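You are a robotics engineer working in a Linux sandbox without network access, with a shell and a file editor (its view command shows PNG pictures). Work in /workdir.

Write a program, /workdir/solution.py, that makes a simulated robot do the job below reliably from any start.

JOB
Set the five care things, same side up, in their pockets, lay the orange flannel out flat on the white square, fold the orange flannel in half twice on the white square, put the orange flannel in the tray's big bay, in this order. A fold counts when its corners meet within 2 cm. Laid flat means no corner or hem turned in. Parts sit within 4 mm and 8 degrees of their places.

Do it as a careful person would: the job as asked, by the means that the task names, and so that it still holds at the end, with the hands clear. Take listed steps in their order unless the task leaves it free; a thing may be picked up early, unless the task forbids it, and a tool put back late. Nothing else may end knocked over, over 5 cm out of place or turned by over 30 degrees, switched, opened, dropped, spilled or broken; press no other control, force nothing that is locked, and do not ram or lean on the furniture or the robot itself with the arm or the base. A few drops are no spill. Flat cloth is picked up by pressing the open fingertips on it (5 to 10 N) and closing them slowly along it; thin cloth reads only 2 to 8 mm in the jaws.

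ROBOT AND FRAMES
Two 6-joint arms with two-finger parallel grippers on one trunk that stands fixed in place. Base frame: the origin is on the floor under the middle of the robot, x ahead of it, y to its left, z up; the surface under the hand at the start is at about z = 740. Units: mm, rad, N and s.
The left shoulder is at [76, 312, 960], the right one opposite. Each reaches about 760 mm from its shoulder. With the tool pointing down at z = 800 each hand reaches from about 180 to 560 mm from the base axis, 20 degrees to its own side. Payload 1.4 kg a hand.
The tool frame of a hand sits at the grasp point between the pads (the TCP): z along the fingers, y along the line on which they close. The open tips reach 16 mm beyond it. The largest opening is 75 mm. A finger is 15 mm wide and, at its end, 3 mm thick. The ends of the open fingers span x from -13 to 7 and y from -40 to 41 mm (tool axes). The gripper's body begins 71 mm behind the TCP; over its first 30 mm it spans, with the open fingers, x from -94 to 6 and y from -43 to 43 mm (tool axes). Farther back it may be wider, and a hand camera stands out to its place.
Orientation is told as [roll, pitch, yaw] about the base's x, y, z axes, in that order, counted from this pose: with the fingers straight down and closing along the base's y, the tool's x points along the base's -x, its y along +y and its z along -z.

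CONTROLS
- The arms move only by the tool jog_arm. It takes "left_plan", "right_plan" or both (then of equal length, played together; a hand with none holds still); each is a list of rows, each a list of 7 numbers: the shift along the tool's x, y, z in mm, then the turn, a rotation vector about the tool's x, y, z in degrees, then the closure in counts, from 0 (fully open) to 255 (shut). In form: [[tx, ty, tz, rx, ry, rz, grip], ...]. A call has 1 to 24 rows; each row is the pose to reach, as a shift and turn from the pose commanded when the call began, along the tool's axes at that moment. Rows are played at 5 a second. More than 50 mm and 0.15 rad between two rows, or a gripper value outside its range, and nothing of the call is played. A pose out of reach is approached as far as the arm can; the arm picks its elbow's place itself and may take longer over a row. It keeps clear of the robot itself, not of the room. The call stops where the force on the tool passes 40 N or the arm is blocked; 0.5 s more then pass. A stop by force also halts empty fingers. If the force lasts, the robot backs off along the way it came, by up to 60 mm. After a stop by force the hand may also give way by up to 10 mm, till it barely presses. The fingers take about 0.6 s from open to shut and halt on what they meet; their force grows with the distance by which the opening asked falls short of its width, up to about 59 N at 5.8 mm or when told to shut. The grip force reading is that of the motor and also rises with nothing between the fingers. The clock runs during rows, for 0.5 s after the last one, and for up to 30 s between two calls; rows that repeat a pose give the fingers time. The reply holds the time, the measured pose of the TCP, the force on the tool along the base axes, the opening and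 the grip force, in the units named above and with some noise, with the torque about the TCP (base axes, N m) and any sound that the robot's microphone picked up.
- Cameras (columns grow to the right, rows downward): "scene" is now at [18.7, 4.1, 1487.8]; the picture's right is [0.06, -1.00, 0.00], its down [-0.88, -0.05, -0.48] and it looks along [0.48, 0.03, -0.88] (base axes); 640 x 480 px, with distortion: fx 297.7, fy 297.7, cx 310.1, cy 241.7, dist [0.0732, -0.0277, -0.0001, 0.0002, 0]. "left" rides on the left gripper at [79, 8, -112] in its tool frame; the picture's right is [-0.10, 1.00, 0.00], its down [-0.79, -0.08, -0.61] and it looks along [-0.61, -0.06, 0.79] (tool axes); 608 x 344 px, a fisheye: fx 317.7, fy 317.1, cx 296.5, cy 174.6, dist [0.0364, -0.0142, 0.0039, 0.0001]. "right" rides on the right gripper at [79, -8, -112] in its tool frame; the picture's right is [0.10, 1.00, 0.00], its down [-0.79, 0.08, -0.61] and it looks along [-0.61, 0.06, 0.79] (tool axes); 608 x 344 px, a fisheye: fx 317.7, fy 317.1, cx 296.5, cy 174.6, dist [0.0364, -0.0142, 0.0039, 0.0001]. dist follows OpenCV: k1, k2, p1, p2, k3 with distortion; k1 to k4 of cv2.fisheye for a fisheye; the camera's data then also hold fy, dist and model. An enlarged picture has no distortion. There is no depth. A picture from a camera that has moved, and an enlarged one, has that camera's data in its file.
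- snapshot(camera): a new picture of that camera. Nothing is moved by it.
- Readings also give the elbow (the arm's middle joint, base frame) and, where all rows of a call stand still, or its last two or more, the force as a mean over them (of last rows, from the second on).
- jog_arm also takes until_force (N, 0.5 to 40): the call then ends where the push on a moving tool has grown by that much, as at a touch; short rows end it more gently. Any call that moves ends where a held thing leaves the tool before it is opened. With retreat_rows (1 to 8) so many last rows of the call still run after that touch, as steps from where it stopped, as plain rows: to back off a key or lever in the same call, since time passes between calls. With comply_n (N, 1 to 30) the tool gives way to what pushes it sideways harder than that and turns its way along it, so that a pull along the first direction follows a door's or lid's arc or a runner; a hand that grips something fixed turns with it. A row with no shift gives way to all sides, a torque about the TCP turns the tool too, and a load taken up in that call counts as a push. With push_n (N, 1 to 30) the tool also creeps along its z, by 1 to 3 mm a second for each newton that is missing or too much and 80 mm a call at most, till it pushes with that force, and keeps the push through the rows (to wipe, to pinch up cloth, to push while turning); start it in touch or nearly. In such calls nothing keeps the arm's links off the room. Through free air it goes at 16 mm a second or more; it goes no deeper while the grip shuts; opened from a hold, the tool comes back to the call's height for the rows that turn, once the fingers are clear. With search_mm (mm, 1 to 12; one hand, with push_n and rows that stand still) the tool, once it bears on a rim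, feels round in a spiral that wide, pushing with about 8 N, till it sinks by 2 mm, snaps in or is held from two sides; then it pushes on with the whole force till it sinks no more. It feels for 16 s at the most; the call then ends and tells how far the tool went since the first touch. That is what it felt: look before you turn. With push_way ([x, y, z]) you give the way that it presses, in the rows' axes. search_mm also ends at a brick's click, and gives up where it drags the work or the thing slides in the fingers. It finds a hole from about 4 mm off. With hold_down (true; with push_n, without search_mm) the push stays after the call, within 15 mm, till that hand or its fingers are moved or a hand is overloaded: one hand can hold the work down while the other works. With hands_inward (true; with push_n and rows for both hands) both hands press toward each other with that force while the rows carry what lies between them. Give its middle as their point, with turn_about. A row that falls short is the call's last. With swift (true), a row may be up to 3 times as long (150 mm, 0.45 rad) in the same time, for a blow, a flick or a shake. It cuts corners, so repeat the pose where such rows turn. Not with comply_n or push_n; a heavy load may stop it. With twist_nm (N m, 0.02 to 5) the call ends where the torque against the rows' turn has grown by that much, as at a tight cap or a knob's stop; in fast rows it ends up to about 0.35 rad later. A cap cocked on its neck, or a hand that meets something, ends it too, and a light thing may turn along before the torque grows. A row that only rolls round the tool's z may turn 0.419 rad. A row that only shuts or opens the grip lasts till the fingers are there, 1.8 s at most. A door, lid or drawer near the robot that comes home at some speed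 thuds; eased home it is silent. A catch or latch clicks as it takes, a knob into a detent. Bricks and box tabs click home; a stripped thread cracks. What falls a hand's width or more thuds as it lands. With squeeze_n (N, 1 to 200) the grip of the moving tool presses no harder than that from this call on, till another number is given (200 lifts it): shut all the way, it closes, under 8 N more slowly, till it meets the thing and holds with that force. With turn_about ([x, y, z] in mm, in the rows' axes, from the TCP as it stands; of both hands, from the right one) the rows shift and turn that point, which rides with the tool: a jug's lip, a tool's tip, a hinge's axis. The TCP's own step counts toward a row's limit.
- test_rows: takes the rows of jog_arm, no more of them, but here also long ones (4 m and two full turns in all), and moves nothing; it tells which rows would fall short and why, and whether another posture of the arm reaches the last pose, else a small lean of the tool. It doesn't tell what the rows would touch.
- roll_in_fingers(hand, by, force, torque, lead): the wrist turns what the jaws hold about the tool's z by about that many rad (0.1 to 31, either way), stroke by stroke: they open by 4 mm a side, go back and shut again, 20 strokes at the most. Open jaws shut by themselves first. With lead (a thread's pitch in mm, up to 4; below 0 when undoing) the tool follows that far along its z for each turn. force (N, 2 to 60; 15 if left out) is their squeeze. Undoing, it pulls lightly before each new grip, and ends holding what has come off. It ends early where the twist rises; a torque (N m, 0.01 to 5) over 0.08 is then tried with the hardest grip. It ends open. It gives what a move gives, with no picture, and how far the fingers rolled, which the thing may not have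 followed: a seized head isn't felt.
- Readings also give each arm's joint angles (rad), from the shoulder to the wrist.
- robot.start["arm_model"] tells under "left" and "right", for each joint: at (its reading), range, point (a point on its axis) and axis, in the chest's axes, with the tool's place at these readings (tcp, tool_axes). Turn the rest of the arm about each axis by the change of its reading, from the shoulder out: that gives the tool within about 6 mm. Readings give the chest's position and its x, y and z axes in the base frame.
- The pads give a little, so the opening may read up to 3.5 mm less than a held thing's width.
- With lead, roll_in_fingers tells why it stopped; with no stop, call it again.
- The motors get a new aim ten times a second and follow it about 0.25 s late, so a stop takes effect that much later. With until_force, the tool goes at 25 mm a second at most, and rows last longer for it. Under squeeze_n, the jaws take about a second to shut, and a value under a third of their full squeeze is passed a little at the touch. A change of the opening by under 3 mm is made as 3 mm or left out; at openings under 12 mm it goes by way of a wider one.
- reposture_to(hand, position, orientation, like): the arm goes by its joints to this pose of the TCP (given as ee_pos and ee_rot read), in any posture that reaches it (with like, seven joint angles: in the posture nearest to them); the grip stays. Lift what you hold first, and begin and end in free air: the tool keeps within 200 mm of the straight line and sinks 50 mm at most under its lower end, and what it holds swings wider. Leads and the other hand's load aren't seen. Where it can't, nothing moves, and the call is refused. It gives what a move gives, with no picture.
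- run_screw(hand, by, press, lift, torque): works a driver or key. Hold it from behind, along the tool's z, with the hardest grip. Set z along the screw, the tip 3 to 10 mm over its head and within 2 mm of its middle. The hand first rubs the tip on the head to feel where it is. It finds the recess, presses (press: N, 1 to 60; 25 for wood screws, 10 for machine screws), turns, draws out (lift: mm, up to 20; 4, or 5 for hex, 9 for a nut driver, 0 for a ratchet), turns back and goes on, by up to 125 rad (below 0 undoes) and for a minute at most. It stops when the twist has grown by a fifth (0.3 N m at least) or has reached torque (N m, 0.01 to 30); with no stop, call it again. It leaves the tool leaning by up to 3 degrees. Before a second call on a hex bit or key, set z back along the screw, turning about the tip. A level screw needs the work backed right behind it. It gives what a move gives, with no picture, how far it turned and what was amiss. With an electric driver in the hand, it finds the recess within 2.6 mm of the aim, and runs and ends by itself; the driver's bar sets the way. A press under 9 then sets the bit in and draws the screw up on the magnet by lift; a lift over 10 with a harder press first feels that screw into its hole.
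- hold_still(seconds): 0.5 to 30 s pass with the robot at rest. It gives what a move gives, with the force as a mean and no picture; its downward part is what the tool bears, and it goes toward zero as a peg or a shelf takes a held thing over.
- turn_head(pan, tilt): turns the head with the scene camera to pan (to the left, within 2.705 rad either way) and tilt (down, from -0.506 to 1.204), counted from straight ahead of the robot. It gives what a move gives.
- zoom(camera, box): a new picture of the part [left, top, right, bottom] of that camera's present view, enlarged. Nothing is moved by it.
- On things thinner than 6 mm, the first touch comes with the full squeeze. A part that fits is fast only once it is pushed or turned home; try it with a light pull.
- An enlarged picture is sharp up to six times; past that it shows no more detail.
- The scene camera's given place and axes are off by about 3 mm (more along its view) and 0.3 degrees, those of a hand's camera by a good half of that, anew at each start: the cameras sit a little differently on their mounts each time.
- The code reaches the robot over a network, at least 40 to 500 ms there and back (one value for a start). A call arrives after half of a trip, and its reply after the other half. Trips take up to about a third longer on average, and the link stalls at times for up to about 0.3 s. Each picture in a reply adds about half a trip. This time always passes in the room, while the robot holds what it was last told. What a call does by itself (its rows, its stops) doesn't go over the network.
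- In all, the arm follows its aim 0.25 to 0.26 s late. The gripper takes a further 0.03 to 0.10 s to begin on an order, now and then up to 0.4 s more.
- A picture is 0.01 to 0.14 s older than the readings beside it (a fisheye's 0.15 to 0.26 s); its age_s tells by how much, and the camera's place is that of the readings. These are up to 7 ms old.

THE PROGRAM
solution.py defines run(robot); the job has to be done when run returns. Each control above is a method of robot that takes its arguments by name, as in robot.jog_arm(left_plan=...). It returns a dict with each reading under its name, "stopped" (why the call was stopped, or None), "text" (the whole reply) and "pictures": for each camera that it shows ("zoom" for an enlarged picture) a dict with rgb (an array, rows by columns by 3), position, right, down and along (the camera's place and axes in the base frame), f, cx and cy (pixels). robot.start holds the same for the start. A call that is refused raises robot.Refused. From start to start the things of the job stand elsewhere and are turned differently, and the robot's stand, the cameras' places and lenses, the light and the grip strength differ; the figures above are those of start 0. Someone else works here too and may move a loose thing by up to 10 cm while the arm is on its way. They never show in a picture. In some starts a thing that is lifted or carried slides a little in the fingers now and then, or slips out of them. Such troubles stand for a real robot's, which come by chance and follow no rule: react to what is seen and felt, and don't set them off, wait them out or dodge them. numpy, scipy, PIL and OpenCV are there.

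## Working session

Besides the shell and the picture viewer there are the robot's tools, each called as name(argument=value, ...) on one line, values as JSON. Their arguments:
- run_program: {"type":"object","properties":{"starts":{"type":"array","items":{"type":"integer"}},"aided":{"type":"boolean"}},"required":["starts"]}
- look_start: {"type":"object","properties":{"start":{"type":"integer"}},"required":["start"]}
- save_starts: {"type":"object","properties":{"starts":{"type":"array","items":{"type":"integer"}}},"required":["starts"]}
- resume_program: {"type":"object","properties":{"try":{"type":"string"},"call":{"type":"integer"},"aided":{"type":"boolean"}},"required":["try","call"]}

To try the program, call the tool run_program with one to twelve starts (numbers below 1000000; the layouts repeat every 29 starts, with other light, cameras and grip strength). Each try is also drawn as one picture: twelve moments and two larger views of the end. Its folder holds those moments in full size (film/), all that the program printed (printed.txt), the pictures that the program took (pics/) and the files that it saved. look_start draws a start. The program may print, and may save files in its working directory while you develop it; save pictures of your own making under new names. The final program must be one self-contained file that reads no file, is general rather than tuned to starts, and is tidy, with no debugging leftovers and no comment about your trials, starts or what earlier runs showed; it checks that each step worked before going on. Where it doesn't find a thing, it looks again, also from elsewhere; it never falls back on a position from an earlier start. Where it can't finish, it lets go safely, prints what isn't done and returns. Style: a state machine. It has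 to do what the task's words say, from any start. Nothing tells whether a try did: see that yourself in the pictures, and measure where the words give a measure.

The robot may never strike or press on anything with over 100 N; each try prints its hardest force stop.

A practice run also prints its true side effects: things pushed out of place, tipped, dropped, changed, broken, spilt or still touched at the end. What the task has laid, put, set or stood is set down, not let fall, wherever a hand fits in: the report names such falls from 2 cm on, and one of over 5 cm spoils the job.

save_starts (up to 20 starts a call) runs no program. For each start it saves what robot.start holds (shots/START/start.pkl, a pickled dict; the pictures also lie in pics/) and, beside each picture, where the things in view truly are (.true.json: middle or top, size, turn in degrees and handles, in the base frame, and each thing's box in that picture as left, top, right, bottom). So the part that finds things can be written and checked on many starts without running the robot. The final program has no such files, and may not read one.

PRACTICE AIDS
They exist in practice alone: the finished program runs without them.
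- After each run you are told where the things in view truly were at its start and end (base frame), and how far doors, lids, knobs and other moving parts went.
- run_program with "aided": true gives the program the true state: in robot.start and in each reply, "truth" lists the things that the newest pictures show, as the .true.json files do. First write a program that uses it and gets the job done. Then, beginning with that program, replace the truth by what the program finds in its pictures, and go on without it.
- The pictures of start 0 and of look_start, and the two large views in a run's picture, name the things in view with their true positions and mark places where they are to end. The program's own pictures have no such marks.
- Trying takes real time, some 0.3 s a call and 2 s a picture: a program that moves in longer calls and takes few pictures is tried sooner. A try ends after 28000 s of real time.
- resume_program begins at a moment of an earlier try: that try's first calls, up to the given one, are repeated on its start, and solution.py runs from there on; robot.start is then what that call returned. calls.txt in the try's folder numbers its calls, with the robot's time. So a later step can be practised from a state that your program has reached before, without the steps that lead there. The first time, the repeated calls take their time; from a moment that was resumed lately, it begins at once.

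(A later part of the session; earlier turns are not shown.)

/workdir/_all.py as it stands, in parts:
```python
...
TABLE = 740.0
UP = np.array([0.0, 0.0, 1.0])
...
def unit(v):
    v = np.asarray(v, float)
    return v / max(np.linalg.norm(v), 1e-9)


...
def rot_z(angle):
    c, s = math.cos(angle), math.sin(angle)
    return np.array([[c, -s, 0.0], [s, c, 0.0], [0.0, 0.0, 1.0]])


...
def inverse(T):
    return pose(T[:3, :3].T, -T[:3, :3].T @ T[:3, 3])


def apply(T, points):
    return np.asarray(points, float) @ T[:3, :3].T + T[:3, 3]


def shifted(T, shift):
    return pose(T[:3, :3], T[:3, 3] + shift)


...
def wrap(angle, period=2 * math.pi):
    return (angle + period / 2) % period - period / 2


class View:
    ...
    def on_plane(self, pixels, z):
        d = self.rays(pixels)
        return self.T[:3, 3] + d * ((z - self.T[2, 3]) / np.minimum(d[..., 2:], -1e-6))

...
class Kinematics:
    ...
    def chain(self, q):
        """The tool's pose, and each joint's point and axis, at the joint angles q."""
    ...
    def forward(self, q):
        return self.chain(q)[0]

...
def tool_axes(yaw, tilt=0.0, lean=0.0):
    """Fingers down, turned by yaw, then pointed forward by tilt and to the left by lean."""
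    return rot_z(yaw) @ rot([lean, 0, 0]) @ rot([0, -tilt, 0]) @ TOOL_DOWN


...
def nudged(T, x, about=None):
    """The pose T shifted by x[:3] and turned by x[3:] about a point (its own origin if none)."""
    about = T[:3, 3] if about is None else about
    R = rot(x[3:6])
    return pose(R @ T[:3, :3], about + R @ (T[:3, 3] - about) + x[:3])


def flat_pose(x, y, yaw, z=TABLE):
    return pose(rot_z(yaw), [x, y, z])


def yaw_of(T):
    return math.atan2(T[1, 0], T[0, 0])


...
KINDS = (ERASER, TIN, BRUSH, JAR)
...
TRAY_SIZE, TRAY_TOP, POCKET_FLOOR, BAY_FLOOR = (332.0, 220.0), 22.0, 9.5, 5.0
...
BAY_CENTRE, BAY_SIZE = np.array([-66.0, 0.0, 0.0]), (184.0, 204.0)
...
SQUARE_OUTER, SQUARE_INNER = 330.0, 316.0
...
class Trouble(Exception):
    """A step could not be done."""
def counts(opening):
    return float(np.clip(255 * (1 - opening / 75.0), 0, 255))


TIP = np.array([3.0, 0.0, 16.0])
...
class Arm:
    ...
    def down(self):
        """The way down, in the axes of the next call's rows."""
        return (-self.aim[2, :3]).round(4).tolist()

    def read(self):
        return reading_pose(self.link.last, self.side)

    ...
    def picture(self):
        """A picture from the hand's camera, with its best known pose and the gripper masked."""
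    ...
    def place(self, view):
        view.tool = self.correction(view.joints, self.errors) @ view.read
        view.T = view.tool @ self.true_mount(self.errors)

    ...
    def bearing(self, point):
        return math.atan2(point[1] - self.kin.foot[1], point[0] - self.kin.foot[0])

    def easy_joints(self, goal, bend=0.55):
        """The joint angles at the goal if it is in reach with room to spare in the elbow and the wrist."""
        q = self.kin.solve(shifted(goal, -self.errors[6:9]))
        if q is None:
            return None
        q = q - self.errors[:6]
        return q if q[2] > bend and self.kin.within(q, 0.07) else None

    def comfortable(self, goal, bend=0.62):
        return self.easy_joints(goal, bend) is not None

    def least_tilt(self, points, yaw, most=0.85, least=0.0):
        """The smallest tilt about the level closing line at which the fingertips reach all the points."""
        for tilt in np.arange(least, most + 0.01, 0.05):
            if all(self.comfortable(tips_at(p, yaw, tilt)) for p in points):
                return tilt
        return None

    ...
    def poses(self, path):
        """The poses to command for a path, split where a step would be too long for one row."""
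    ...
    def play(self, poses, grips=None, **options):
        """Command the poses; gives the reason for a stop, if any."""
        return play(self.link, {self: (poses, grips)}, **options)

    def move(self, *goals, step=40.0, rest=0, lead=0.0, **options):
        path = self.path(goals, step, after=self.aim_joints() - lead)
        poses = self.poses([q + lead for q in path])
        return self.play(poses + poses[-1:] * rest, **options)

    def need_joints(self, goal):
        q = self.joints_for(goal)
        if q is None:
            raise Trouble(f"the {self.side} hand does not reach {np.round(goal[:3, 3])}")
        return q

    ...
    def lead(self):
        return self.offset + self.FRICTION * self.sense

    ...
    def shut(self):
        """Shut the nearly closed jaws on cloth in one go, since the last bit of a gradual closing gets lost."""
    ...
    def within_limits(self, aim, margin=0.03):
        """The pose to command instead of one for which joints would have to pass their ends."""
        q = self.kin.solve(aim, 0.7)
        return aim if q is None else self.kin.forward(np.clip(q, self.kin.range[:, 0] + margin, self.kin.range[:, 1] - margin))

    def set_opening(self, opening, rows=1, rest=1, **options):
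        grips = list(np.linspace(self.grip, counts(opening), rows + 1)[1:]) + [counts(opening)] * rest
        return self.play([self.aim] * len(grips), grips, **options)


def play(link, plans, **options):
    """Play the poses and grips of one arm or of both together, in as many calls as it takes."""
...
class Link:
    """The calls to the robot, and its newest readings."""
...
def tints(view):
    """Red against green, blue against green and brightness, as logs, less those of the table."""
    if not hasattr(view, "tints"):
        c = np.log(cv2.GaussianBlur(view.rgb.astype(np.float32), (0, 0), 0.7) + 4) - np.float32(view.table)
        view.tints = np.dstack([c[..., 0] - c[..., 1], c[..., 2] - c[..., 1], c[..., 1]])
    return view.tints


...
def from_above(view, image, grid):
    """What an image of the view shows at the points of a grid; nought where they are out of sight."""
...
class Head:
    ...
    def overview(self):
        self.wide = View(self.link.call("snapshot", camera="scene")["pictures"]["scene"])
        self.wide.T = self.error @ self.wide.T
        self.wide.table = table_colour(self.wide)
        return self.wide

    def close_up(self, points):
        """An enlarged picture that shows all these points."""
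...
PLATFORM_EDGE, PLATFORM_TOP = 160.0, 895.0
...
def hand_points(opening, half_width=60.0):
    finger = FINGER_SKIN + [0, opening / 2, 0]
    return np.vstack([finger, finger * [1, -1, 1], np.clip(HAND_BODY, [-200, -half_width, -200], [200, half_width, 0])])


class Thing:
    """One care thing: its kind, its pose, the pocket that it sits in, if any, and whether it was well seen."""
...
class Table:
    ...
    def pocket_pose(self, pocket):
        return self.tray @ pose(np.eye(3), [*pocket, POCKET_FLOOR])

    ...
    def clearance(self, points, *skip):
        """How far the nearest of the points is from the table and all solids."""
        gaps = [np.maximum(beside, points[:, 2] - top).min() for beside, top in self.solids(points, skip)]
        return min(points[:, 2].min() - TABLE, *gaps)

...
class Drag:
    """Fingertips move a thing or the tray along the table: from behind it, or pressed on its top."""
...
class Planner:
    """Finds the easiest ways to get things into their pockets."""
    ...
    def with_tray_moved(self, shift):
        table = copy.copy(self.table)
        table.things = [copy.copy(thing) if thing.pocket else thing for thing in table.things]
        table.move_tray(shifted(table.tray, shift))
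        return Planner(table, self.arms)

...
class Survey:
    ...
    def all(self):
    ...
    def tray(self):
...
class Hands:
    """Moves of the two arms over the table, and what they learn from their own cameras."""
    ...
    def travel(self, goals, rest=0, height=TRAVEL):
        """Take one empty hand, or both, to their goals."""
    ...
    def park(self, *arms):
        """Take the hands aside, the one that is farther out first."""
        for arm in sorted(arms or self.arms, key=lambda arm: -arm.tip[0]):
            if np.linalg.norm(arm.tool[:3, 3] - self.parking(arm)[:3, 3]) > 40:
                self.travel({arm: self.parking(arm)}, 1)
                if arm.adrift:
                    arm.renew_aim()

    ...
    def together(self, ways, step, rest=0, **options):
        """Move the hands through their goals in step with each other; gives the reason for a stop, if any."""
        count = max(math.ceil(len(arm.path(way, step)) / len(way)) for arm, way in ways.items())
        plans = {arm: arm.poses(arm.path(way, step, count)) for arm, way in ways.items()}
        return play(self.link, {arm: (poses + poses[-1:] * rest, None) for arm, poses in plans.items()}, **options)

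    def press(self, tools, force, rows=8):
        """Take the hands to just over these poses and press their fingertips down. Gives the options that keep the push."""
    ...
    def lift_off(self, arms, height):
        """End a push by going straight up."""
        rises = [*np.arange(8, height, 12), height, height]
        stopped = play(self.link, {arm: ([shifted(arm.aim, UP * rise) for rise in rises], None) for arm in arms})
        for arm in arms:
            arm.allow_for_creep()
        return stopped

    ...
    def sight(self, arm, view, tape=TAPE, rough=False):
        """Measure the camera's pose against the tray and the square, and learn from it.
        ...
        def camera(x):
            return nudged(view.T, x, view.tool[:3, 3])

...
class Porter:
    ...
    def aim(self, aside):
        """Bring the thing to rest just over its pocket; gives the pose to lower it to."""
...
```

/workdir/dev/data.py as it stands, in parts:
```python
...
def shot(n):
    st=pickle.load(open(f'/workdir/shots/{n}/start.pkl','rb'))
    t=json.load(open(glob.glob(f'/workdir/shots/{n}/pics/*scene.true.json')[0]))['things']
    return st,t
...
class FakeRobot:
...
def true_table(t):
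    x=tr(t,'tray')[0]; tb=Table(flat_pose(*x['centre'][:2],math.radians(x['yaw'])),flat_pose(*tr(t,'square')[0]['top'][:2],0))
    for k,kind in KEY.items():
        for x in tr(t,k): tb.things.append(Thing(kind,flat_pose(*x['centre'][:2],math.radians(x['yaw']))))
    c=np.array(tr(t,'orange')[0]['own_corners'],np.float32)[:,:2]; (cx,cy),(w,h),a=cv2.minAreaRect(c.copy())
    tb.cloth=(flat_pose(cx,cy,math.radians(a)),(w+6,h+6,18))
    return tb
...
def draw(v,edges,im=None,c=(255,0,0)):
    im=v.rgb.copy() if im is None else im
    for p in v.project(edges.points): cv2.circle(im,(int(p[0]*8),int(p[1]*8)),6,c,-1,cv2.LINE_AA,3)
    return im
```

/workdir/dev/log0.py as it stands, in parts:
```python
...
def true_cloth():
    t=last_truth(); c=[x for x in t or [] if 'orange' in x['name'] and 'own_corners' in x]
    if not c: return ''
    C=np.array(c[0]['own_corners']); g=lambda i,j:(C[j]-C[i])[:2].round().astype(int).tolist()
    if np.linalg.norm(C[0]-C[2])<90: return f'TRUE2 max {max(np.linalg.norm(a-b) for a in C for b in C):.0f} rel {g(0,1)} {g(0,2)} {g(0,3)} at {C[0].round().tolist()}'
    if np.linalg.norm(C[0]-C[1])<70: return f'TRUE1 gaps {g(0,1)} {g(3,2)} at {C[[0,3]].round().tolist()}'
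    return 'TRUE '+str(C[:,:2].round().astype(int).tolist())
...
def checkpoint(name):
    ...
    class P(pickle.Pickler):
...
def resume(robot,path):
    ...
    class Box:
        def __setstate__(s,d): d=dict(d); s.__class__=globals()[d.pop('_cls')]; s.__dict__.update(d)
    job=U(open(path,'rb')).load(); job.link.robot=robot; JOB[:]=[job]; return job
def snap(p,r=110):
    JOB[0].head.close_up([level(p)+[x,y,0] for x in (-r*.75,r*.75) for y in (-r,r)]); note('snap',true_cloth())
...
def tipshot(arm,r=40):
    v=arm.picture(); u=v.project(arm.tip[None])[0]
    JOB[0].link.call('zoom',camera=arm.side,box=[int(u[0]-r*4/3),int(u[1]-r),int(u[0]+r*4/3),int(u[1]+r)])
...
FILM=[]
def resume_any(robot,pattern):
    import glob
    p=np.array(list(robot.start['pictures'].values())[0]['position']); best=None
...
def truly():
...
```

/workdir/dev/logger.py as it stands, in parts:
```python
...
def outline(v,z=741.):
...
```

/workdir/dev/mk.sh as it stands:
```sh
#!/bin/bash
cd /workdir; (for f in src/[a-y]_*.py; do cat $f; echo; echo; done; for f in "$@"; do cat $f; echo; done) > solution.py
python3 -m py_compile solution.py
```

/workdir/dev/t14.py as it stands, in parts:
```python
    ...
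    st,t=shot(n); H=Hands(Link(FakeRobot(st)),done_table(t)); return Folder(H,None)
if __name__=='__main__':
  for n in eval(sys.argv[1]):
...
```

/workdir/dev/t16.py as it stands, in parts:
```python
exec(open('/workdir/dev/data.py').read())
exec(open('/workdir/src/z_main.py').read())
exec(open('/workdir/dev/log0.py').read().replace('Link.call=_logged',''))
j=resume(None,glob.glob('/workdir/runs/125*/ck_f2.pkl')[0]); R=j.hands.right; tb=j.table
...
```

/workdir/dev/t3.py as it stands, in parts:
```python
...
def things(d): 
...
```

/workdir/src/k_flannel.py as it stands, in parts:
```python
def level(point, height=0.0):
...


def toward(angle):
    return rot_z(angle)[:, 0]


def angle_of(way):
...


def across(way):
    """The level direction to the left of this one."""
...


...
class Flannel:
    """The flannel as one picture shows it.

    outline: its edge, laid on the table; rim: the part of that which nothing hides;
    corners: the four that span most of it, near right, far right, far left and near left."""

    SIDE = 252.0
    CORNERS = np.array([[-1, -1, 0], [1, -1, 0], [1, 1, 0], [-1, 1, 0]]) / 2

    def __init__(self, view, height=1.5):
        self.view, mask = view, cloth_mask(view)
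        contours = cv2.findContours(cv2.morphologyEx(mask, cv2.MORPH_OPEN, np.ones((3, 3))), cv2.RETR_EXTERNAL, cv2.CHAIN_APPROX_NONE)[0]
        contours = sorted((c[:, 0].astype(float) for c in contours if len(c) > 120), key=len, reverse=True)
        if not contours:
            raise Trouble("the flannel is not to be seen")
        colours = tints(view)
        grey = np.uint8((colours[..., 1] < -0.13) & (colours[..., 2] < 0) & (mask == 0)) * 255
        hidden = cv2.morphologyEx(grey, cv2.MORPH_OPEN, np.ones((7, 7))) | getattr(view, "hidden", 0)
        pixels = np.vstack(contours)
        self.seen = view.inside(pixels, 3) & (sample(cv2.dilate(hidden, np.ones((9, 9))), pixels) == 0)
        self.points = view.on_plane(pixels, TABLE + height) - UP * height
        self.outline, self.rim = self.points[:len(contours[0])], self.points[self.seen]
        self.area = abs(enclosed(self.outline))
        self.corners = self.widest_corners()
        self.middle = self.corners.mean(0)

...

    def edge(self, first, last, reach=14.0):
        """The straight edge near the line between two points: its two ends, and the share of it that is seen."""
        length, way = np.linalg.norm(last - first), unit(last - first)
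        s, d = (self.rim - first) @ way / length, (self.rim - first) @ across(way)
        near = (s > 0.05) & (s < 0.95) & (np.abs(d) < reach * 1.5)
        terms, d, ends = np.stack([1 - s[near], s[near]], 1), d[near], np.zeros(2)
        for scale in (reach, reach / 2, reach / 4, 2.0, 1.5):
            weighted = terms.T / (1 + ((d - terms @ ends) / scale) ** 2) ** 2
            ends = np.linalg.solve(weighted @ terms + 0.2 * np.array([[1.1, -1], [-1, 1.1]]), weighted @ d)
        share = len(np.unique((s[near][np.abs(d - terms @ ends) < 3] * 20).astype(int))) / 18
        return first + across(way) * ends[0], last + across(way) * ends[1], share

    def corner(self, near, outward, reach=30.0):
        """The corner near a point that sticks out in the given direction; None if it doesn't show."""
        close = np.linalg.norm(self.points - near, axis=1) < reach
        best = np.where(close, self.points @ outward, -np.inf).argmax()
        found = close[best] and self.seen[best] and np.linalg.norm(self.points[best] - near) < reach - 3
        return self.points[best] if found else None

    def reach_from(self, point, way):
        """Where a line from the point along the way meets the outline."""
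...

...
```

```bash
cd /workdir; cat > src/l_scoop.py <<'E'
def fingertips(point, height, yaw, tilt=0.0, lean=0.0):
    R = tool_axes(yaw, tilt, lean)
    return pose(R, level(point, height) - R @ TIP)


def hands_apart(one, other):
    """The gap between two shut hands at these poses."""
    return np.linalg.norm(apply(one, hand_points(5))[:, None] - apply(other, hand_points(5)), axis=-1).min()


def hand_is_clear(table, arm, tool, opening=5, margin=9):
    """Whether the arm reaches the pose, clear of the robot, and with the hand clear of all but the table and the flannel."""
    q = arm.easy_joints(tool, 0.52)
    if q is None or np.linalg.norm(np.maximum(arm.kin.chain(q)[1][3, ::2] - [PLATFORM_EDGE, PLATFORM_TOP], 0)) < 58:
        return False
    points = np.maximum(apply(tool, hand_points(opening, 46)), [0, -np.inf, TABLE + BAY_FLOOR + margin + 1])
    return table.clearance(points, "cloth") > margin


def orange_at(view, points):
    """At which of the points of a grid a hand's camera sees the flannel."""
    colours = tints(view)
    return from_above(view, np.float32(colours[..., 0] - colours[..., 1]), points) > 0.9


class Scoop:
    """A hand that holds the flannel's edge flat, with one finger under it and one on it.

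    heading: the way the fingers point; side: 1 with the hand's camera to the right of that, else -1;
    dip: how steeply they point down with the jaws open. As the jaws shut, they must point down more."""

    GAPE = 58.0

    def __init__(self, arm, heading, side, dip=0.33):
        self.arm, self.heading, self.side, self.dip = arm, heading, side, dip
        self.way, self.floor = toward(heading), 0.0

    @classmethod
    def find(cls, table, arm, point, way, side, turns=(0, 0.1, -0.1, 0.2, -0.2, 0.3, -0.3)):
        """A scoop that can slide under the flannel's edge at the point, as near as may be along the way; or None."""
        places = ((-20, 0, 0, cls.GAPE), (-20, 0, 30, cls.GAPE), (22, 10, 0, cls.GAPE), (22, -10, 0, cls.GAPE), (22, 0, 2, 3))
        options = itertools.product((0.33, 0.38, 0.45, 0.53, 0.62, 0.72), turns)
        for dip, turn in sorted(options, key=lambda option: option[0] + abs(option[1]) / 2):
            scoop = cls(arm, angle_of(way) + turn, side, dip)
            if all(hand_is_clear(table, arm, scoop.pose(point + scoop.way * depth + across(way) * aside, height, opening=gap), gap)
                   for depth, aside, height, gap in places):
                return scoop
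        return None

    def pose(self, point, height, dip=None, opening=3.0, turn=0.0):
        """The tool's pose with the lower fingertip over the point."""
        heading, dip = self.heading + turn, dip or self.dip + 0.18 * (1 - opening / self.GAPE)
        return fingertips(point + toward(heading) * math.sin(dip) * opening / 2, self.floor + height + math.cos(dip) * opening / 2,
                          heading + self.side * math.pi / 2, 0, self.side * (dip - math.pi / 2))

    def rolled(self, point, height, dip, roll, turn):
        """The pose of the shut jaws, rolled about the fingers."""
        tool = self.pose(point, height, dip, turn=turn)
        R = tool[:3, :3] @ rot_z(roll)
        return pose(R, apply(tool, TIP) - R @ TIP)

    def track(self, table, point, stations, margin):
        """Clear poses of the shut jaws at stations on their way through the point (run, height, best dip); or None."""
        tools = []
        for run, height, best in stations:
            options = (self.pose(point + self.way * run, height, dip) for dip in sorted(np.arange(0.3, 1.3, 0.1), key=lambda dip: abs(dip - best)))
            tools.append(next((tool for tool in options if hand_is_clear(table, self.arm, tool, 12, margin)), None))
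            if tools[-1] is None:
                return None
        return tools

    @property
    def tip(self):
        """The lower fingertip."""
        tips = apply(self.arm.tool, TIP + np.outer([-0.5, 0.5], [0, self.arm.opening, 0]))
        return tips[tips[:, 2].argmin()]

    def work_jaws(self, opening):
        """Open or close the jaws while the lower finger stays just over the table."""
        arm, gaps = self.arm, np.linspace(self.arm.opening, opening, 9)[[1, 2, 3, 4, 5, 6, 7, 8, 8]]
        heights = np.linspace(self.tip[2] - TABLE - self.floor, 2, 4)[[1, 2] + [3] * 7]
        tools = [self.pose(level(self.tip), height, opening=max(3.0, gap)) for height, gap in zip(heights, gaps)]
        arm.play([arm.kin.forward(arm.need_joints(tool)) for tool in tools], [counts(gap) for gap in gaps])

    def touch_down(self, hands, point):
        """Set the lower fingertip on the table."""
        self.arm.grip = counts(self.GAPE)
        hands.press({self.arm: self.pose(point, 0, opening=self.GAPE)}, 2)
        self.floor = self.tip[2] - TABLE

    def slide(self, *points):
        """Slide the lower fingertip along the table; gives how far it lags behind the last point."""
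        arm = self.arm
        stopped = arm.move(*[self.pose(point, 0, opening=arm.opening) for point in points], step=4, rest=2, push_n=2, push_way=arm.down())
        note('slid', stopped, self.floor, (self.tip - points[-1]) @ self.way, (self.tip - points[-1]) @ across(self.way), arm.force)  #D
        if FILM: tipshot(arm, 60)  #D
        if stopped:
            raise Trouble(stopped)
        return level(points[-1]) - level(self.tip)

    def enter(self, door, depth):
        """Slide the finger in at a point of the flannel's edge. It widens toward the side away from the camera."""
        door = door - across(self.way) * self.side * 3.5
        lag = self.slide(door - self.way * 16, door - self.way * 4)
        self.slide(door + lag, door + lag + self.way * depth)

    def opening_in(self, edge):
        """The place near a point of the flannel's edge at which that stands highest off the table, and the height."""
        view, way, edge = self.arm.picture(), self.way, level(edge, self.floor)
        spots, heights, eye = np.arange(-36, 37.0), np.arange(-14, 26, 0.5), view.T[:3, 3]
        for _ in range(3):
            profile = heights[orange_at(view, edge + spots[:, None, None] * across(way) + heights[:, None] * UP).argmax(1)]
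            if (profile > heights[0]).sum() < 20:
                raise Trouble("the flannel is not where it was")
            ray = edge + UP * np.percentile(profile[profile > heights[0]], 15) - eye
            edge = edge + way * ((eye + ray * (edge[2] - eye[2]) / ray[2] - edge) @ way)
        room = np.convolve(profile, np.ones(11) / 11, "same")
        best = np.where(np.abs(spots) < 13, room, -np.inf).argmax()
        note('opening', spots[best], room[best], profile[::4], (edge - self.tip) @ way)  #D
        if FILM: tipshot(self.arm, 60)  #D
        return edge + across(way) * spots[best], room[best]

    def clamp(self, least):
        """Shut the jaws just over the table; gives whether they hold cloth that is at least this thick."""
        for attempt in range(3):
            if attempt:
                self.work_jaws(26)
            self.work_jaws(least + 5)
            self.arm.shut()
            if self.arm.opening < least + 5:
                break
        return self.arm.opening > least

    def leaves_layer(self):
        """Whether some of the flannel hangs or lies beneath the raised clamp."""
        view = self.arm.picture()
        orange = orange_at(view, apply(view.tool, [[[6, self.side * below, z] for below in range(7, 13)] for z in range(4, 15)]))
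        note('beneath', orange.mean(), self.arm.opening)  #D
        if FILM: tipshot(self.arm, 70)  #D
        return orange.mean() > 0.3
E
cat > src/m_folder.py <<'E'
class ClothWork:
    """What all steps with the flannel have in common."""

    def __init__(self, hands, head):
        self.hands, self.head, self.table = hands, head, hands.table
        self.left, self.right = hands.arms
        square = self.table.square
        yaw, middle = wrap(yaw_of(square), math.pi / 2), square[:3, 3]
        self.place = flat_pose(*(middle[:2] + np.clip([380, 130] - middle[:2], -14, 14)), yaw)

    def look(self):
        """The flannel from above."""
        rough = Flannel(self.head.overview(), 4.0)
        low, high = rough.outline.min(0) - 25, rough.outline.max(0) + 25
        flannel = Flannel(self.head.close_up([level([x, y]) for x in (low[0], high[0]) for y in (low[1], high[1])]))
        note('flannel', flannel.corners[:, :2].round(), [round(flannel.slack(p)) for p in ([0,1],[1,2],[2,3],[3,0],[0,2],[1,3])], round(flannel.area ** 0.5), true_cloth())  #D
        return flannel

    def clear(self, arm, tool):
        return hand_is_clear(self.table, arm, tool)

    def overhang(self, flannel):
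        """How far the flannel sticks out of the square."""
        return np.abs(apply(inverse(self.table.square), flannel.corners)[:, :2]).max() - SQUARE_OUTER / 2

    def carry(self, stations, step, rest):
        """Take the held flannel through the stations, each a pose for every hand that holds it."""
        stopped = self.hands.together({arm: [station[arm] for station in stations] for arm in stations[0]}, step, rest)
        for arm in stations[0]:
            if not 1.0 < arm.opening < 12:
                raise Trouble(f"the flannel is not in the {arm.side} hand")
        if stopped:
            raise Trouble(stopped)

    def let_go(self, *arms):
        """Open the jaws without pressing the lower finger down, and draw the fingers out along themselves."""
        steps = ((8, 4, 0), (14, 8, 0), (20, 11, 0), (22, 13, 0), (22, 13, 0), (22, 12, 7), (22, 10, 14), (22, 8, 22), (22, 8, 32), (22, 20, 42))
        for _ in range(3):
            plans = {arm: ([arm.within_limits(shifted(arm.aim, UP * rise - arm.aim[:3, 2] * back)) for _, rise, back in steps],
                           [counts(max(gap, arm.opening)) for gap, _, _ in steps]) for arm in arms}
            if not play(self.hands.link, plans):
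                break

    def give_up(self):
        """Set down whatever the hands hold and take them away."""
        holding = [arm for arm in self.hands.arms if arm.grip > 250 and arm.opening > 1.0]
        drops = {arm: max(0.0, min(arm.tip[2] - TABLE - 14, self.table.clearance(apply(arm.tool, hand_points(5)), "cloth") - 10))
                 for arm in holding}
        if holding:
            play(self.hands.link, {arm: ([arm.within_limits(shifted(arm.aim, -UP * drop * s)) for s in np.linspace(0.1, 1, 10)], None)
                                   for arm, drop in drops.items()})
        low = [arm for arm in self.hands.arms if arm.tip[2] < TABLE + 40 or arm in holding]
        if low:
            self.let_go(*low)

    def stroke(self, arm, start, end, other=None):
        """The plainest way to draw the flannel from one point to another with the fingertips, clear of the other
        hand's stroke; None if there is none."""
        options = itertools.product((0, 0.4, -0.4, 0.9, -0.9, 1.4, -1.4), np.arange(-0.3, 0.8, 0.1))
        for roll, tilt in sorted(options, key=lambda option: abs(option[0]) / 3 + abs(option[1])):
            yaw = arm.bearing((start + end) / 2) + roll
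            if all(self.clear(arm, fingertips(point, height, yaw, tilt)) for point in (start, end) for height in (0, 50)):
                drag = Drag(arm, fingertips(start, 0, yaw, tilt), end - start, 5.0)
                if other is None or min(hands_apart(shifted(drag.tool, drag.shift * s), shifted(other.tool, other.shift * s))
                                        for s in (0, 1)) > 50:
                    return drag
        return None

    def swings(self, arm, points, turn):
        """The ways in which a hand can draw the flannel through the points while it turns with it, the plainest first."""
        shares = np.linspace(-0.5, 0.5, len(points))
        options = itertools.product(np.arange(-1.0, 1.1, 0.25), np.arange(0, 0.85, 0.1))
        for roll, tilt in sorted(options, key=lambda option: abs(option[0]) / 4 + option[1]):
            yaws = arm.bearing(points.mean(0)) + roll + 0.8 * turn * shares
            tools = [fingertips(point, 0, yaw, tilt) for point, yaw in zip(points, yaws)]
            if all(self.clear(arm, tool) for tool in [*tools, shifted(tools[0], UP * 50), shifted(tools[-1], UP * 50)]):
                yield tools

    def swing_plan(self, holds, middle, place, turn):
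        """For each hand the poses that turn the flannel, held at two points, and take its middle to the place; or None."""
        ways = []
        for arm, hold in zip(self.hands.arms, holds):
            points = [middle + (place - middle) * s + rot_z(turn * s) @ (hold - middle + unit(hold - middle) * 2 * s)
                      for s in np.linspace(0, 1, 6)]
            ways.append(list(enumerate(itertools.islice(self.swings(arm, np.array(points), turn), 30))))
        for (i, first), (k, second) in sorted(itertools.product(*ways), key=lambda pair: pair[0][0] + pair[1][0]):
            if all(hands_apart(one, other) > 42 for one, other in zip(first, second)):
                note('swing', i, k, first[0][2, 2], second[0][2, 2], place)  #D
                return {self.left: first, self.right: second}
        return None

    def swing(self, holds, middle, places, turn):
        """Press on the flannel with the fingertips of both hands and draw it round, to the first place that they reach."""
        ways = next(filter(None, (self.swing_plan(holds, middle, place, turn) for place in places)), None)
        if ways is None:
            raise Trouble("the flannel is out of reach")
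        self.left.grip = self.right.grip = counts(5)
        push = self.hands.press({arm: way[0] for arm, way in ways.items()}, 5, 12)
        self.hands.together({arm: [shifted(tool, UP * (arm.tip[2] - TABLE)) for tool in way[1:]] for arm, way in ways.items()}, 8, 3, **push)
        self.hands.lift_off(ways, 55)


class Spreader(ClothWork):
    """Lays the flannel out flat on the square."""

    def on_its_place(self, flannel, spare):
        """Whether it lies fairly straight and well on the square, give or take some spare."""
        return (self.overhang(flannel) < spare - 3 and np.linalg.norm(flannel.middle - self.place[:3, 3]) < 24 + spare
                and abs(flannel.turn - yaw_of(self.place)) < 0.12 + spare / 200)

    def strokes(self, starts, ends):
        """Strokes of the right and the left hand, to be made together; None if they can't be."""
        first = self.stroke(self.right, starts[0], ends[0])
        second = first and self.stroke(self.left, starts[1], ends[1], first)
        return second and [first, second]

    def draw_to_place(self, flannel):
        """Draw a corner at either side toward its place on the square: those that have to lead."""
        starts = flannel.corners - flannel.outward * 24
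        ends = apply(self.place, Flannel.CORNERS * (Flannel.SIDE - 24 * math.sqrt(2)))
        need = ((ends - starts) * flannel.outward).sum(1)
        right, left = need[:2].argmax(), 2 + need[2:].argmax()
        drags = self.strokes(starts[[right, left]], ends[[right, left]])
        single = drags or self.stroke(self.right, starts[right], ends[right]) or self.stroke(self.left, starts[left], ends[left])
        note('spread', right, left, drags is not None)  #D
        if not single:
            raise Trouble("the flannel is out of reach")
        self.hands.draw(drags or [single], 4)

    def stretch(self, flannel):
        """Draw apart the two corners between which there is most slack."""
        corners = flannel.corners
        for pair in sorted(([0, 2], [1, 3], [0, 1], [3, 2], [0, 3], [1, 2]), key=flannel.slack, reverse=True):
            starts = (corners - flannel.outward * 18)[pair]
            way = unit(corners[pair[1]] - corners[pair[0]]) * (flannel.slack(pair) + 13)
            for share in (0.5, 0.1, 0.9):
                drags = self.strokes(starts, starts + np.outer([-share, 1 - share], way))
                if drags:
                    note('stretch', pair, flannel.slack(pair), share)  #D
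                    return self.hands.draw(drags, 4)
        raise Trouble("the flannel is out of reach")


class FirstFold(ClothWork):
    """Lifts the flannel by both ends of its middle line and lays it down doubled, the crease toward the robot."""

    PINCH_FORCE, HANG = 10, 145.0
    TOW = ((175, 122), (145, 105), (118, 93), (90, 78), (60, 57), (30, 32), (0, 6))

    def __init__(self, hands, head):
        super().__init__(hands, head)
        middle = self.table.square[:3, 3]
        self.crease = level([np.clip(330, middle[0] - 120, middle[0]), self.place[1, 3]])
        self.floor = {arm: 0.0 for arm in hands.arms}

    def pinch(self, tools):
        """Press the open fingertips on the flannel at these poses, close them together and lift a little."""
        for arm, tool in tools.items():
            self.hands.press({arm: tool}, self.PINCH_FORCE)
            self.floor[arm] = arm.tip[2] - TABLE
        for _ in range(4):
            rows = 1 + int(max(arm.opening - 7 for arm in tools) / 3.8)
            grips = {arm: list(np.linspace(counts(arm.opening), counts(7), max(1, rows) + 1)[1:]) for arm in tools}
            stopped = play(self.hands.link, {arm: ([arm.aim] * len(grips[arm]), grips[arm]) for arm in tools}, squeeze_n=200)
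            note('pinched', *[arm.opening for arm in tools], stopped)  #D
            if not stopped:
                break
            for arm in tools:
                arm.play([arm.aim] * 4, [counts(arm.opening)] * 4, push_n=self.PINCH_FORCE, push_way=arm.down())
        for arm in tools:
            arm.shut()
        self.hands.lift_off(tools, 25)

    def unpinch(self, *arms):
        """Set the ridge down again and smooth it out by opening the fingers on it."""
        self.hands.together({arm: [shifted(arm.tool, UP * (TABLE + self.floor[arm] + 2 - arm.tip[2]))] for arm in arms}, 8, 1)
        for arm in arms:
            arm.play([arm.aim] * 5, push_n=self.PINCH_FORCE, push_way=arm.down())
        play(self.hands.link, {arm: ([arm.aim] * 12, list(np.linspace(255, counts(60), 12))) for arm in arms})
        self.hands.lift_off(arms, 55)

    def side_corners(self, arm, near, far):
        """Where the hand's camera sees the two corners at its side of the flannel; None for one that doesn't show."""
        flannel, along = Flannel(arm.picture()), unit(far - near)
        seen = [flannel.corner(corner, sense * along + across(along) * arm.sign, 36) for corner, sense in ((near, -1), (far, 1))]
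        note('corners', arm.side, [c is not None and (c - k)[:2].round(1).tolist() for c, k in zip(seen, (near, far))])  #D
        return seen

    def unevenness(self, arm, near, far):
        """By how much the flannel's halves differ in length at the hand that has pinched it up."""
        way = unit(far - near)
        seen = self.side_corners(arm, near + way * 22, far - way * 22)
        lengths = [104.0 if corner is None else abs((corner - arm.tip) @ way) for corner in seen]
        note('uneven', lengths[1] - lengths[0], lengths, arm.opening)  #D
        return abs(lengths[1] - lengths[0])

    def holding(self, arm, point, height, yaw, tilt, lean=0.0):
        """A hand's pose on the ridge. It leans as told, or by more if its reach demands that."""
        tools = [fingertips(point, height + self.floor[arm], yaw, tilt, lean + math.copysign(more, lean))
                 for more in np.arange(0, 0.6, 0.04)]
        return next((tool for tool in tools if arm.comfortable(tool)), tools[0])

    def double(self, tilts, yaw):
        """Lift the pinched ridge till the halves hang together, and tow them down so that it becomes the crease.
        tilts: each hand's at the first and at the last; the hands head along the ridge."""
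        tips = np.array([level(arm.tip) for arm in tilts])
        middle, span = tips.mean(0), np.linalg.norm(tips[0] - tips[1]) * 1.025
        crease, trailing, last_yaw = self.crease, self.place[:3, 0], yaw_of(self.place) + math.pi / 2
        top = crease + trailing * self.TOW[0][0]

        def station(point, height, share, lean):
            heading = yaw + (last_yaw - yaw) * share
            return {arm: self.holding(arm, point + toward(heading) * arm.sign * span / 2, height, heading,
                                      first + (last - first) * share, -lean) for arm, (first, last) in tilts.items()}

        self.carry([station(middle, self.HANG, 0, 0)], 14, 1)
        note('hang', *[arm.opening for arm in tilts])  #D
        self.carry([station(middle + (top - middle) * s, self.HANG, s, 0.25 * s) for s in np.linspace(0.2, 1, 5)], 14, 4)
        self.carry([station(crease + trailing * run, height, 1, 0.55 - 0.3 * run / self.TOW[0][0]) for run, height in self.TOW], 10, 2)
        for _ in range(3):
            if not play(self.hands.link, {arm: ([arm.aim] * 6, [counts(gap) for gap in (8, 15, 22, 30, 30, 30)]) for arm in tilts}):
                break
        self.hands.together({arm: [shifted(arm.tool, UP * 52 - trailing * 20)] for arm in tilts}, 10)

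    def fold(self, flannel, gape, tolerance):
        left, right, corners = self.left, self.right, flannel.corners
        yaw = angle_of(corners[2:].sum(0) - corners[:2].sum(0))
        sides = {right: corners[[0, 1]], left: corners[[3, 2]]}
        insets = {right: toward(yaw) * 15, left: toward(yaw) * -19}
        end = sides[right].mean(0) + insets[right]
        tilts = {right: (right.least_tilt([end, level(end, 135)], yaw, least=0.25) or 0.6, 0.25), left: (-0.1, 0.0)}

        def tools(height):
            return {arm: fingertips(sides[arm].mean(0) + insets[arm], height, yaw, tilts[arm][0]) for arm in sides}

        left.grip = right.grip = counts(gape)
        self.hands.travel(tools(55), 4)
        for arm in sides:
            near, far = self.side_corners(arm, *sides[arm])
            if near is None or far is None:
                raise Trouble("the flannel is not where it was")
            sides[arm] = np.array([near, far])
        self.pinch(tools(0))
        if any(not 1.0 < arm.opening < 3.6 or self.unevenness(arm, *sides[arm]) > tolerance for arm in sides):
            self.unpinch(left, right)
            raise Trouble("the flannel was not pinched up evenly")
        self.double(tilts, angle_of(left.tip - right.tip))
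E
cat > src/n_second.py <<'E'
class SecondFold(ClothWork):
    """Clamps both far corners of the doubled flannel and turns that end over, like a page, onto the near end."""

    FLAP = 20.0

    def best_places(self):
        """Places on the square for the doubled flannel, first those at which the hands have most room."""
        middle = self.table.square[:3, 3]
        places = [level([np.clip(378, middle[0] - 30, middle[0] + 30), middle[1] + aside]) for aside in range(-45, 90, 10)]

        def awkwardness(place):
            scoops = [Scoop.find(self.table, self.right, place + [96, aside, 0], toward(math.pi / 2), -1, [0]) for aside in (-58, -70)]
            return math.inf if None in scoops else scoops[1].dip + abs(place[1] - 125) / 1000

        return sorted(places, key=awkwardness)

    def lies_ready(self, flannel, spare):
        """Whether it lies lengthwise, with room for the right hand at its hems."""
        corners = flannel.corners
        length = corners[1:3].mean(0) - corners[[0, 3]].mean(0)
        return (np.linalg.norm(length) > 200 and abs(angle_of(length)) < 0.13 + spare / 100
                and np.linalg.norm(flannel.middle - self.best_places()[0]) < 25 + spare)

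    def turn_strip(self, flannel):
        """Draw both ends round till it lies lengthwise, with the hems toward the right hand."""
        corners = flannel.corners
        length = max(corners[2:].mean(0) - corners[:2].mean(0), corners[1:3].mean(0) - corners[[0, 3]].mean(0), key=np.linalg.norm)
        holds = flannel.middle + np.outer([1, -1], length / 2 - unit(length) * 26)
        self.swing(holds, flannel.middle, self.best_places(), -angle_of(length))

    def bear_on(self, arm, point, way):
        """Press both open fingertips evenly on the flannel, leaning along the way."""
        arm.grip = counts(56)
        tool = fingertips(point, 0, angle_of(way), 0.65)
        self.hands.travel({arm: shifted(tool, UP * 30)}, 4)
        self.hands.sight(arm, arm.picture(), rough=True)
        self.hands.press({arm: tool}, 3)
        arm.play([shifted(arm.aim, -way * give) for give in (2.4, 4.4, 6, 7.2, 8, 8, 8, 8, 8, 8)], push_n=14, push_way=arm.down())
        for _ in range(2):
            roll = np.clip(arm.torque @ way / 15, -0.04, 0.04)
            arm.play([nudged(arm.aim, [0, 0, 0, *(way * roll)], arm.tip)] * 3)
            note('level', roll, arm.torque @ way, arm.force, arm.tip - point)  #D

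    def clamp_hems(self, flannel, along, inset):
        """The left hand gathers both hems into an arch. The right one slides a finger in, and along to the far corner."""
        left, way = self.left, across(along)
        hem = flannel.reach_from(flannel.corners[1] - along * inset, -way)
        scoop = Scoop.find(self.table, self.right, hem + along * 8, way, -1)
        if scoop is None:
            raise Trouble("the flannel is out of reach")
        self.bear_on(left, hem + way * 30, -way)
        hem = level(left.tip) - way * 30
        scoop.touch_down(self.hands, hem - scoop.way * 20)
        for gap in (43, 36):
            left.set_opening(gap, 4, 2)
            door, height = scoop.opening_in(hem)
            if height > 6:
                scoop.enter(door, 16)
                break
        left.set_opening(56, 3, 1)
        self.hands.lift_off([left], 45)
        if height <= 6:
            raise Trouble("the flannel's hems did not rise")
        scoop.slide(level(scoop.tip) + along * ((flannel.corners[1] - scoop.tip) @ along - self.FLAP) + way * 8)
        if not scoop.clamp(1.85):
            raise Trouble("the flannel's hems were not caught")
        if FILM: tipshot(scoop.arm, 60)  #D
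        return scoop

    def clamp_crease(self, flannel, along):
        """The left hand clamps the crease near the far corner. Gives the scoop, and the flannel as it lay before."""
        way = across(along)
        crease = flannel.reach_from(flannel.corners[2] - along * self.FLAP, way)
        scoop = Scoop.find(self.table, self.left, crease, -way, 1)
        for depth in (18, 24, 30) if scoop else ():
            self.left.grip = counts(scoop.GAPE)
            self.hands.travel({self.left: scoop.pose(crease - scoop.way * 30, 30, opening=scoop.GAPE)}, 1, 45)
            flannel = self.look()
            crease = flannel.reach_from(flannel.corners[2] - along * self.FLAP, way)
            scoop.touch_down(self.hands, crease - scoop.way * 18)
            scoop.slide(crease + scoop.way * depth)
            if scoop.clamp(1.0):
                return scoop, flannel
            self.let_go(self.left)
        raise Trouble("the flannel's crease was not caught")

    def page(self, scoop, start, end):
        """The poses in which a clamp goes over in an arch and turns upside down, as far as the arm allows."""
        arm, radius, tools = scoop.arm, np.linalg.norm(end - start) / 2, []
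        options = sorted(itertools.product(np.arange(0, 0.6, 0.05), np.arange(0, 1.4, 0.1), (0, 0.1, -0.1, 0.2, -0.2, 0.3, -0.3)),
                         key=lambda option: np.sum((np.array(option) * [2, 1, 2.5]) ** 2))
        for angle in np.arange(1, 13) / 12 * math.pi:
            reach = radius * (1 - 0.1 * abs(math.sin(2 * angle))) - 6 * math.sin(angle)
            point = (start + end) / 2 - unit(end - start) * reach * math.cos(angle)
            height = 3 + 1.6 * angle + reach * math.sin(angle)
            for steeper, less, turn in options:
                tool = scoop.rolled(point, height, 0.52 - 0.3 * math.sin(angle) + steeper, arm.sign * (angle - less), turn)
                lowest = apply(tool, hand_points(5, 46))[:, 2].min() - TABLE - scoop.floor
                if lowest > min(height - 6, 14) and hand_is_clear(self.table, arm, tool, 20, 19):
                    tools.append(tool)
                    if angle > 3 or abs(angle - 1.57) < 0.1: note('page', arm.side, steeper, less, turn)  #D
                    break
            else:
                raise Trouble("the flannel is out of reach")
        return tools

    def fold(self, flannel, inset):
        corners = flannel.corners
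        along = unit(corners[1:3].sum(0) - corners[[0, 3]].sum(0))
        way, width = across(along), np.linalg.norm(corners[3] - corners[0])
        hems = self.clamp_hems(flannel, along, inset)
        crease, flannel = self.clamp_crease(flannel, along)
        flaps = [(corners[1] - hems.tip) @ along + 3, (flannel.corners[2] - crease.tip) @ along - 6]
        slack = width - 30 - (crease.tip - hems.tip) @ way
        self.left.move(crease.pose(level(crease.tip) + way * np.clip(slack, 0, 25), 4), step=6, rest=2)
        scoops = [hems, crease]
        starts = [level(scoop.tip) for scoop in scoops]
        note('flaps', width, slack, np.array(flaps), 'true', ((truly() - starts[0]) @ np.array([along, way]).T).round())  #D
        ends = [near + along * flap + way * depth for near, flap, depth in zip(flannel.corners[[0, 3]], flaps, (14, -16))]
        ends[1] = ends[0] + unit(ends[1] - ends[0]) * np.linalg.norm(starts[1] - starts[0])
        pages = [self.page(scoop, start, end) for scoop, start, end in zip(scoops, starts, ends)]
        stations = [{self.right: first, self.left: second} for first, second in zip(*pages)]
        home = {arm: arm.tool for arm in stations[0]}
        try:
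            self.carry(stations[:3], 14, 3)
            if hems.leaves_layer():
                raise Trouble("one of the flannel's hems was missed")
        except Trouble:
            self.hands.together({arm: [station[arm] for station in (stations[1], stations[0], home)] for arm in home}, 14, 2)
            raise
        self.carry(stations[3:], 14, 2)
        misses = {arm: apply(tool, TIP) - arm.tip for arm, tool in stations[-1].items()}
        play(self.hands.link, {arm: ([arm.within_limits(shifted(arm.aim, miss * s)) for s in (0.5, 1, 1, 1)], None) for arm, miss in misses.items()})
        note('held', *misses.values(), *[scoop.arm.tip - end for scoop, end in zip(scoops, ends)])  #D
        if FILM: snap(corners[[0, 3]].mean(0) + along * 50, 120)  #D
        self.let_go(*home)


class Stower(ClothWork):
    """Takes the folded flannel by its last crease with the right hand, and lays it in the tray's bay."""

    LIFT = ((8, 40, 0.6), (35, 90, 0.8), (60, 135, 1.0), (60, 190, 1.0))
    TOW = ((66, 190, 1.0), (66, 135, 1.0), (62, 112, 1.0), (42, 92, 0.9), (16, 66, 0.8), (-14, 38, 0.8), (-34, 18, 0.8), (-46, 11, 0.8))

    @classmethod
    def tow(cls, table, arm, turns=(0, 0.15, -0.15, 0.3, -0.3), sides=(-1, 1), margin=11):
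        """The side for the hand's camera and the poses that lay the hanging flannel in the bay; None if that is out of reach."""
        for turn, side, quarter in itertools.product(turns, sides, (0, 1, -1)):
            scoop = Scoop(arm, wrap(yaw_of(table.tray), math.pi / 2) + quarter * math.pi / 2 + turn, side)
            tools = scoop.track(table, level(apply(table.tray, BAY_CENTRE)), cls.TOW, margin)
            if tools:
                return side, tools
        return None

    @classmethod
    def reaches_bay(cls, table, arm, **options):
        """Whether the bay will be in reach when all things sit in their pockets."""
        full = copy.copy(table)
        full.things = [Thing(kind, table.pocket_pose(pocket), pocket) for kind in KINDS for pocket in kind.pockets]
        return cls.tow(full, arm, **options) is not None

    def way_in(self):
        way = self.tow(self.table, self.right) or self.tow(self.table, self.right, margin=5)
        if way is None:
            raise Trouble("the bay is out of reach")
        return way

    def take_plan(self, crease, way, side):
        """The scoop that takes the flannel at this point of its crease, and the poses that peel it off the table; or None."""
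        scoop = Scoop.find(self.table, self.right, crease, way, side, (0, 0.1, -0.1, 0.2, -0.2))
        lift = scoop and scoop.track(self.table, crease + scoop.way * 20, self.LIFT, 11)
        return lift and (scoop, lift)

    def turn_packet(self, flannel):
        """Draw the flannel round till its last crease, which lies at the far side, faces the right hand."""
        side, way = self.way_in()[0], toward(math.pi / 2)

        def awkwardness(place):
            plans = [self.take_plan(place - way * aside, way, side) for aside in (63, 78)]
            return math.inf if None in plans else plans[1][0].dip + np.linalg.norm(place - level([355, 150])) / 1000

        places = sorted((level([x, y]) for x in (330, 355, 380) for y in range(120, 271, 30)), key=awkwardness)
        holds = (flannel.corners - flannel.outward * 30)[[3, 1]]
        self.swing(holds, flannel.middle, places[:8], -math.pi / 2 - flannel.turn)

    def pin(self, point, way):
        """Hold the flannel down with the left hand's fingertips, which lean along the way."""
        self.left.grip = counts(5)
        options = sorted(itertools.product((0, 0.3, 0.6, 0.9), (0.6, 0.45, 0.75, 0.3)), key=lambda option: option[0] + abs(option[1] - 0.6))
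        tools = (fingertips(point, 0, angle_of(way) + turn, tilt) for turn, tilt in options)
        tool = next((tool for tool in tools if self.clear(self.left, tool) and self.clear(self.left, shifted(tool, UP * 50))), None)
        if tool is None:
            raise Trouble("the flannel is out of reach")
        self.hands.press({self.left: tool}, 4)

    def stow(self, flannel, depth):
        side, tow = self.way_in()
        way = toward(flannel.turn + math.pi / 2)
        crease = flannel.reach_from(flannel.middle, -way)
        plan = self.take_plan(crease, way, side)
        if plan is None:
            raise Trouble("the flannel is out of reach")
        scoop, lift = plan
        self.pin(crease + way * 55, -way)
        scoop.touch_down(self.hands, crease - scoop.way * 18)
        scoop.slide(crease + scoop.way * depth)
        self.hands.lift_off([self.left], 45)
        self.hands.park(self.left)
        if not scoop.clamp(2.8):
            raise Trouble("the flannel's crease was not caught")
        if FILM: tipshot(scoop.arm, 60)  #D
        self.carry([{self.right: lift[0]}], 10, 3)
        if scoop.leaves_layer():
            raise Trouble("a layer of the flannel was missed")
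        self.carry([{self.right: tool} for tool in lift[1:]], 14, 1)
        if FILM: snap(self.right.tip, 120)  #D
        self.carry([{self.right: tow[0]}], 22, 5)
        self.carry([{self.right: tool} for tool in tow[1:]], 10, 2)
        if FILM: snap(self.right.tip, 140)  #D
        self.let_go(self.right)

    def out_of_bay(self, flannel):
        """The shift that would bring all of the flannel inside the bay's walls."""
        points = apply(inverse(self.table.tray), flannel.view.on_plane(flannel.pixels, TABLE + BAY_FLOOR + 8)) - BAY_CENTRE
        beyond = np.maximum(np.array([points.max(0), -points.min(0)])[:, :2] - np.array(BAY_SIZE) / 2, 0)
        return self.table.tray[:3, :2] @ (beyond[1] - beyond[0])
E
python3 - <<'E'
def sub(f,a,b):
    s=open(f).read(); assert a in s,(f,a); open(f,'w').write(s.replace(a,b,1))
f='/workdir/src/k_flannel.py'
s=open(f).read(); i=s.index('    def edge('); k=s.index('    def corner(')
s=s[:i]+s[k:]
s=s.replace('''    outline: its edge, laid on the table; rim: the part of that which nothing hides;''','''    outline: its edge, laid on the table, and pixels: where that shows;''')
s=s.replace('''        self.outline, self.rim = self.points[:len(contours[0])], self.points[self.seen]''','''        self.outline, self.pixels = self.points[:len(contours[0])], contours[0]''')
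open(f,'w').write(s)
sub('/workdir/dev/log0.py',"s.__class__=globals()[d.pop('_cls')]; s.__dict__.update(d)","c=globals().get(d.pop('_cls')); s.__dict__.update(d); c and setattr(s,'__class__',c)")
E
cat > dev/c2.py <<'E'
@guarded
def run(robot):
    j=resume_any(robot,'126_*/ck_f2.pkl'); f=Stower(j.hands,j.head); FILM.append(1); j.folder=None
    f.turn_packet(f.look()); j.hands.park(); fl=f.look(); checkpoint('packet')
    f.stow(fl,22); j.hands.park(); note(f.out_of_bay(f.look())); checkpoint('in')
E
dev/mk.sh dev/log0.py src/z_main.py dev/c2.py; tail -2 runs/126*/calls.txt; cat dev/util.py | head -20
cat > dev/t19.py <<'E'
exec(open('/workdir/dev/data.py').read())
import sys,types,time
N=[]
def note(*a): N.append(a)
def done_table(t):
    tb=true_table(t); tb.cloth=None; tb.things=[]
    for kind in KINDS:
        for p in kind.pockets: tb.things.append(Thing(kind,tb.pocket_pose(p),p))
    return tb
def rect(c,l,w,th=0):
    fl=Flannel.__new__(Flannel); fl.middle=level(c); fl.corners=fl.middle+(Flannel.CORNERS*[l,w,0])@rot_z(th).T; return fl
def hands(n):
    st,t=shot(n); H=Hands(Link(FakeRobot(st)),done_table(t)); H.press=lambda *a:{}; H.together=H.lift_off=lambda *a,**k:None
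    if not Stower.reaches_bay(H.table,H.right):
        for length in range(35,211,35):
            tb=Planner(H.table,H.arms).with_tray_moved(H.table.tray[:3,0]*length).table
            if Stower.reaches_bay(tb,H.right,turns=(0,.15,-.15),margin=14): H.table=tb; print('drawn',length,end=' '); break
    return H
if __name__=='__main__':
  for n in eval(sys.argv[1]):
    t0=time.process_time(); H=hands(n); L,R=H.arms; f1=FirstFold(H,None); f=SecondFold(H,None); s=Stower(H,None); out=[n]
    try:
        N.clear(); f.turn_strip(rect(f1.crease+[60,0,0],120,252)); P=N[-1][-1]; out+=[P[:2].round(),N[-1][1:3]]
        for th in (-.1,.1):
            al=toward(th); way=across(al); N.clear()
            for arm in (R,L):
                p=P+way*arm.sign*45; S=Scoop.find(H.table,arm,p+al*100+way*arm.sign*16,-way*arm.sign,arm.sign)
                f.page(S,p+al*104,p-al*100); out.append(f'{S.dip}/{N[-2][2]:.1f},{N[-1][2]:.1f},{N[-1][3]:.1f}'.replace('0.','.'))
        N.clear(); s.turn_packet(rect(P-[60,0,0],128,128)); Q=N[-1][-1]; side,tow=s.way_in(); S,_=s.take_plan(Q-[0,64,0],toward(math.pi/2),side)
        s.pin(Q,toward(-math.pi/2)); out+=['|',Q[:2],N[-1][1:3],side,S.dip]
    except Exception as e: out.append(repr(e))
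    print(*out,round(time.process_time()-t0))
E
OMP_NUM_THREADS=1 python3 dev/t19.py '[6]'
```

```text
292 617.7 s snapshot
293 618.0 s zoom
import glob,json,pickle,sys,os,time
src=''.join(open(f).read()+'\n\n' for f in sorted(glob.glob('/workdir/src/[a-y]_*.py')))
exec(compile(src,'/workdir/_all.py','exec'))
open('/workdir/_all.py','w').write(src)
def loadpic(path):
    d=json.load(open(path+'.json'))
    d['rgb']=cv2.imread(path+'.png')[...,::-1].copy()
    return d
def save(name,rgb):
    cv2.imwrite('/workdir/v/'+name+'.png',np.ascontiguousarray(rgb[...,::-1]) if rgb.ndim==3 else rgb)
def ortho(view,c,yaw,w,h,z,s):
    u,v=np.meshgrid((np.arange(int(w*s))+.5)/s-w/2,-((np.arange(int(h*s))+.5)/s-h/2))
    P=np.stack([u,v,0*u],-1)@rot_z(yaw).T+[c[0],c[1],z]
    px=view.project(P).astype(np.float32)
    return cv2.remap(view.rgb,px[...,0],px[...,1],cv2.INTER_CUBIC)
def grid(ims,n,size=None):
    if size: ims=[cv2.resize(i,size,interpolation=cv2.INTER_AREA) for i in ims]
    ims=list(ims)
    while len(ims)%n: ims.append(ims[0]*0)
    return np.vstack([np.hstack(ims[i:i+n]) for i in range(0,len(ims),n)])
6 [377. 225.] (0, 1) .38/.2,.2,.0 .33/.1,.3,1.1 .33/.2,.1,.0 .33/.1,.3,1.1 | [380. 270.] (2, 3) -1 0.33 4
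```

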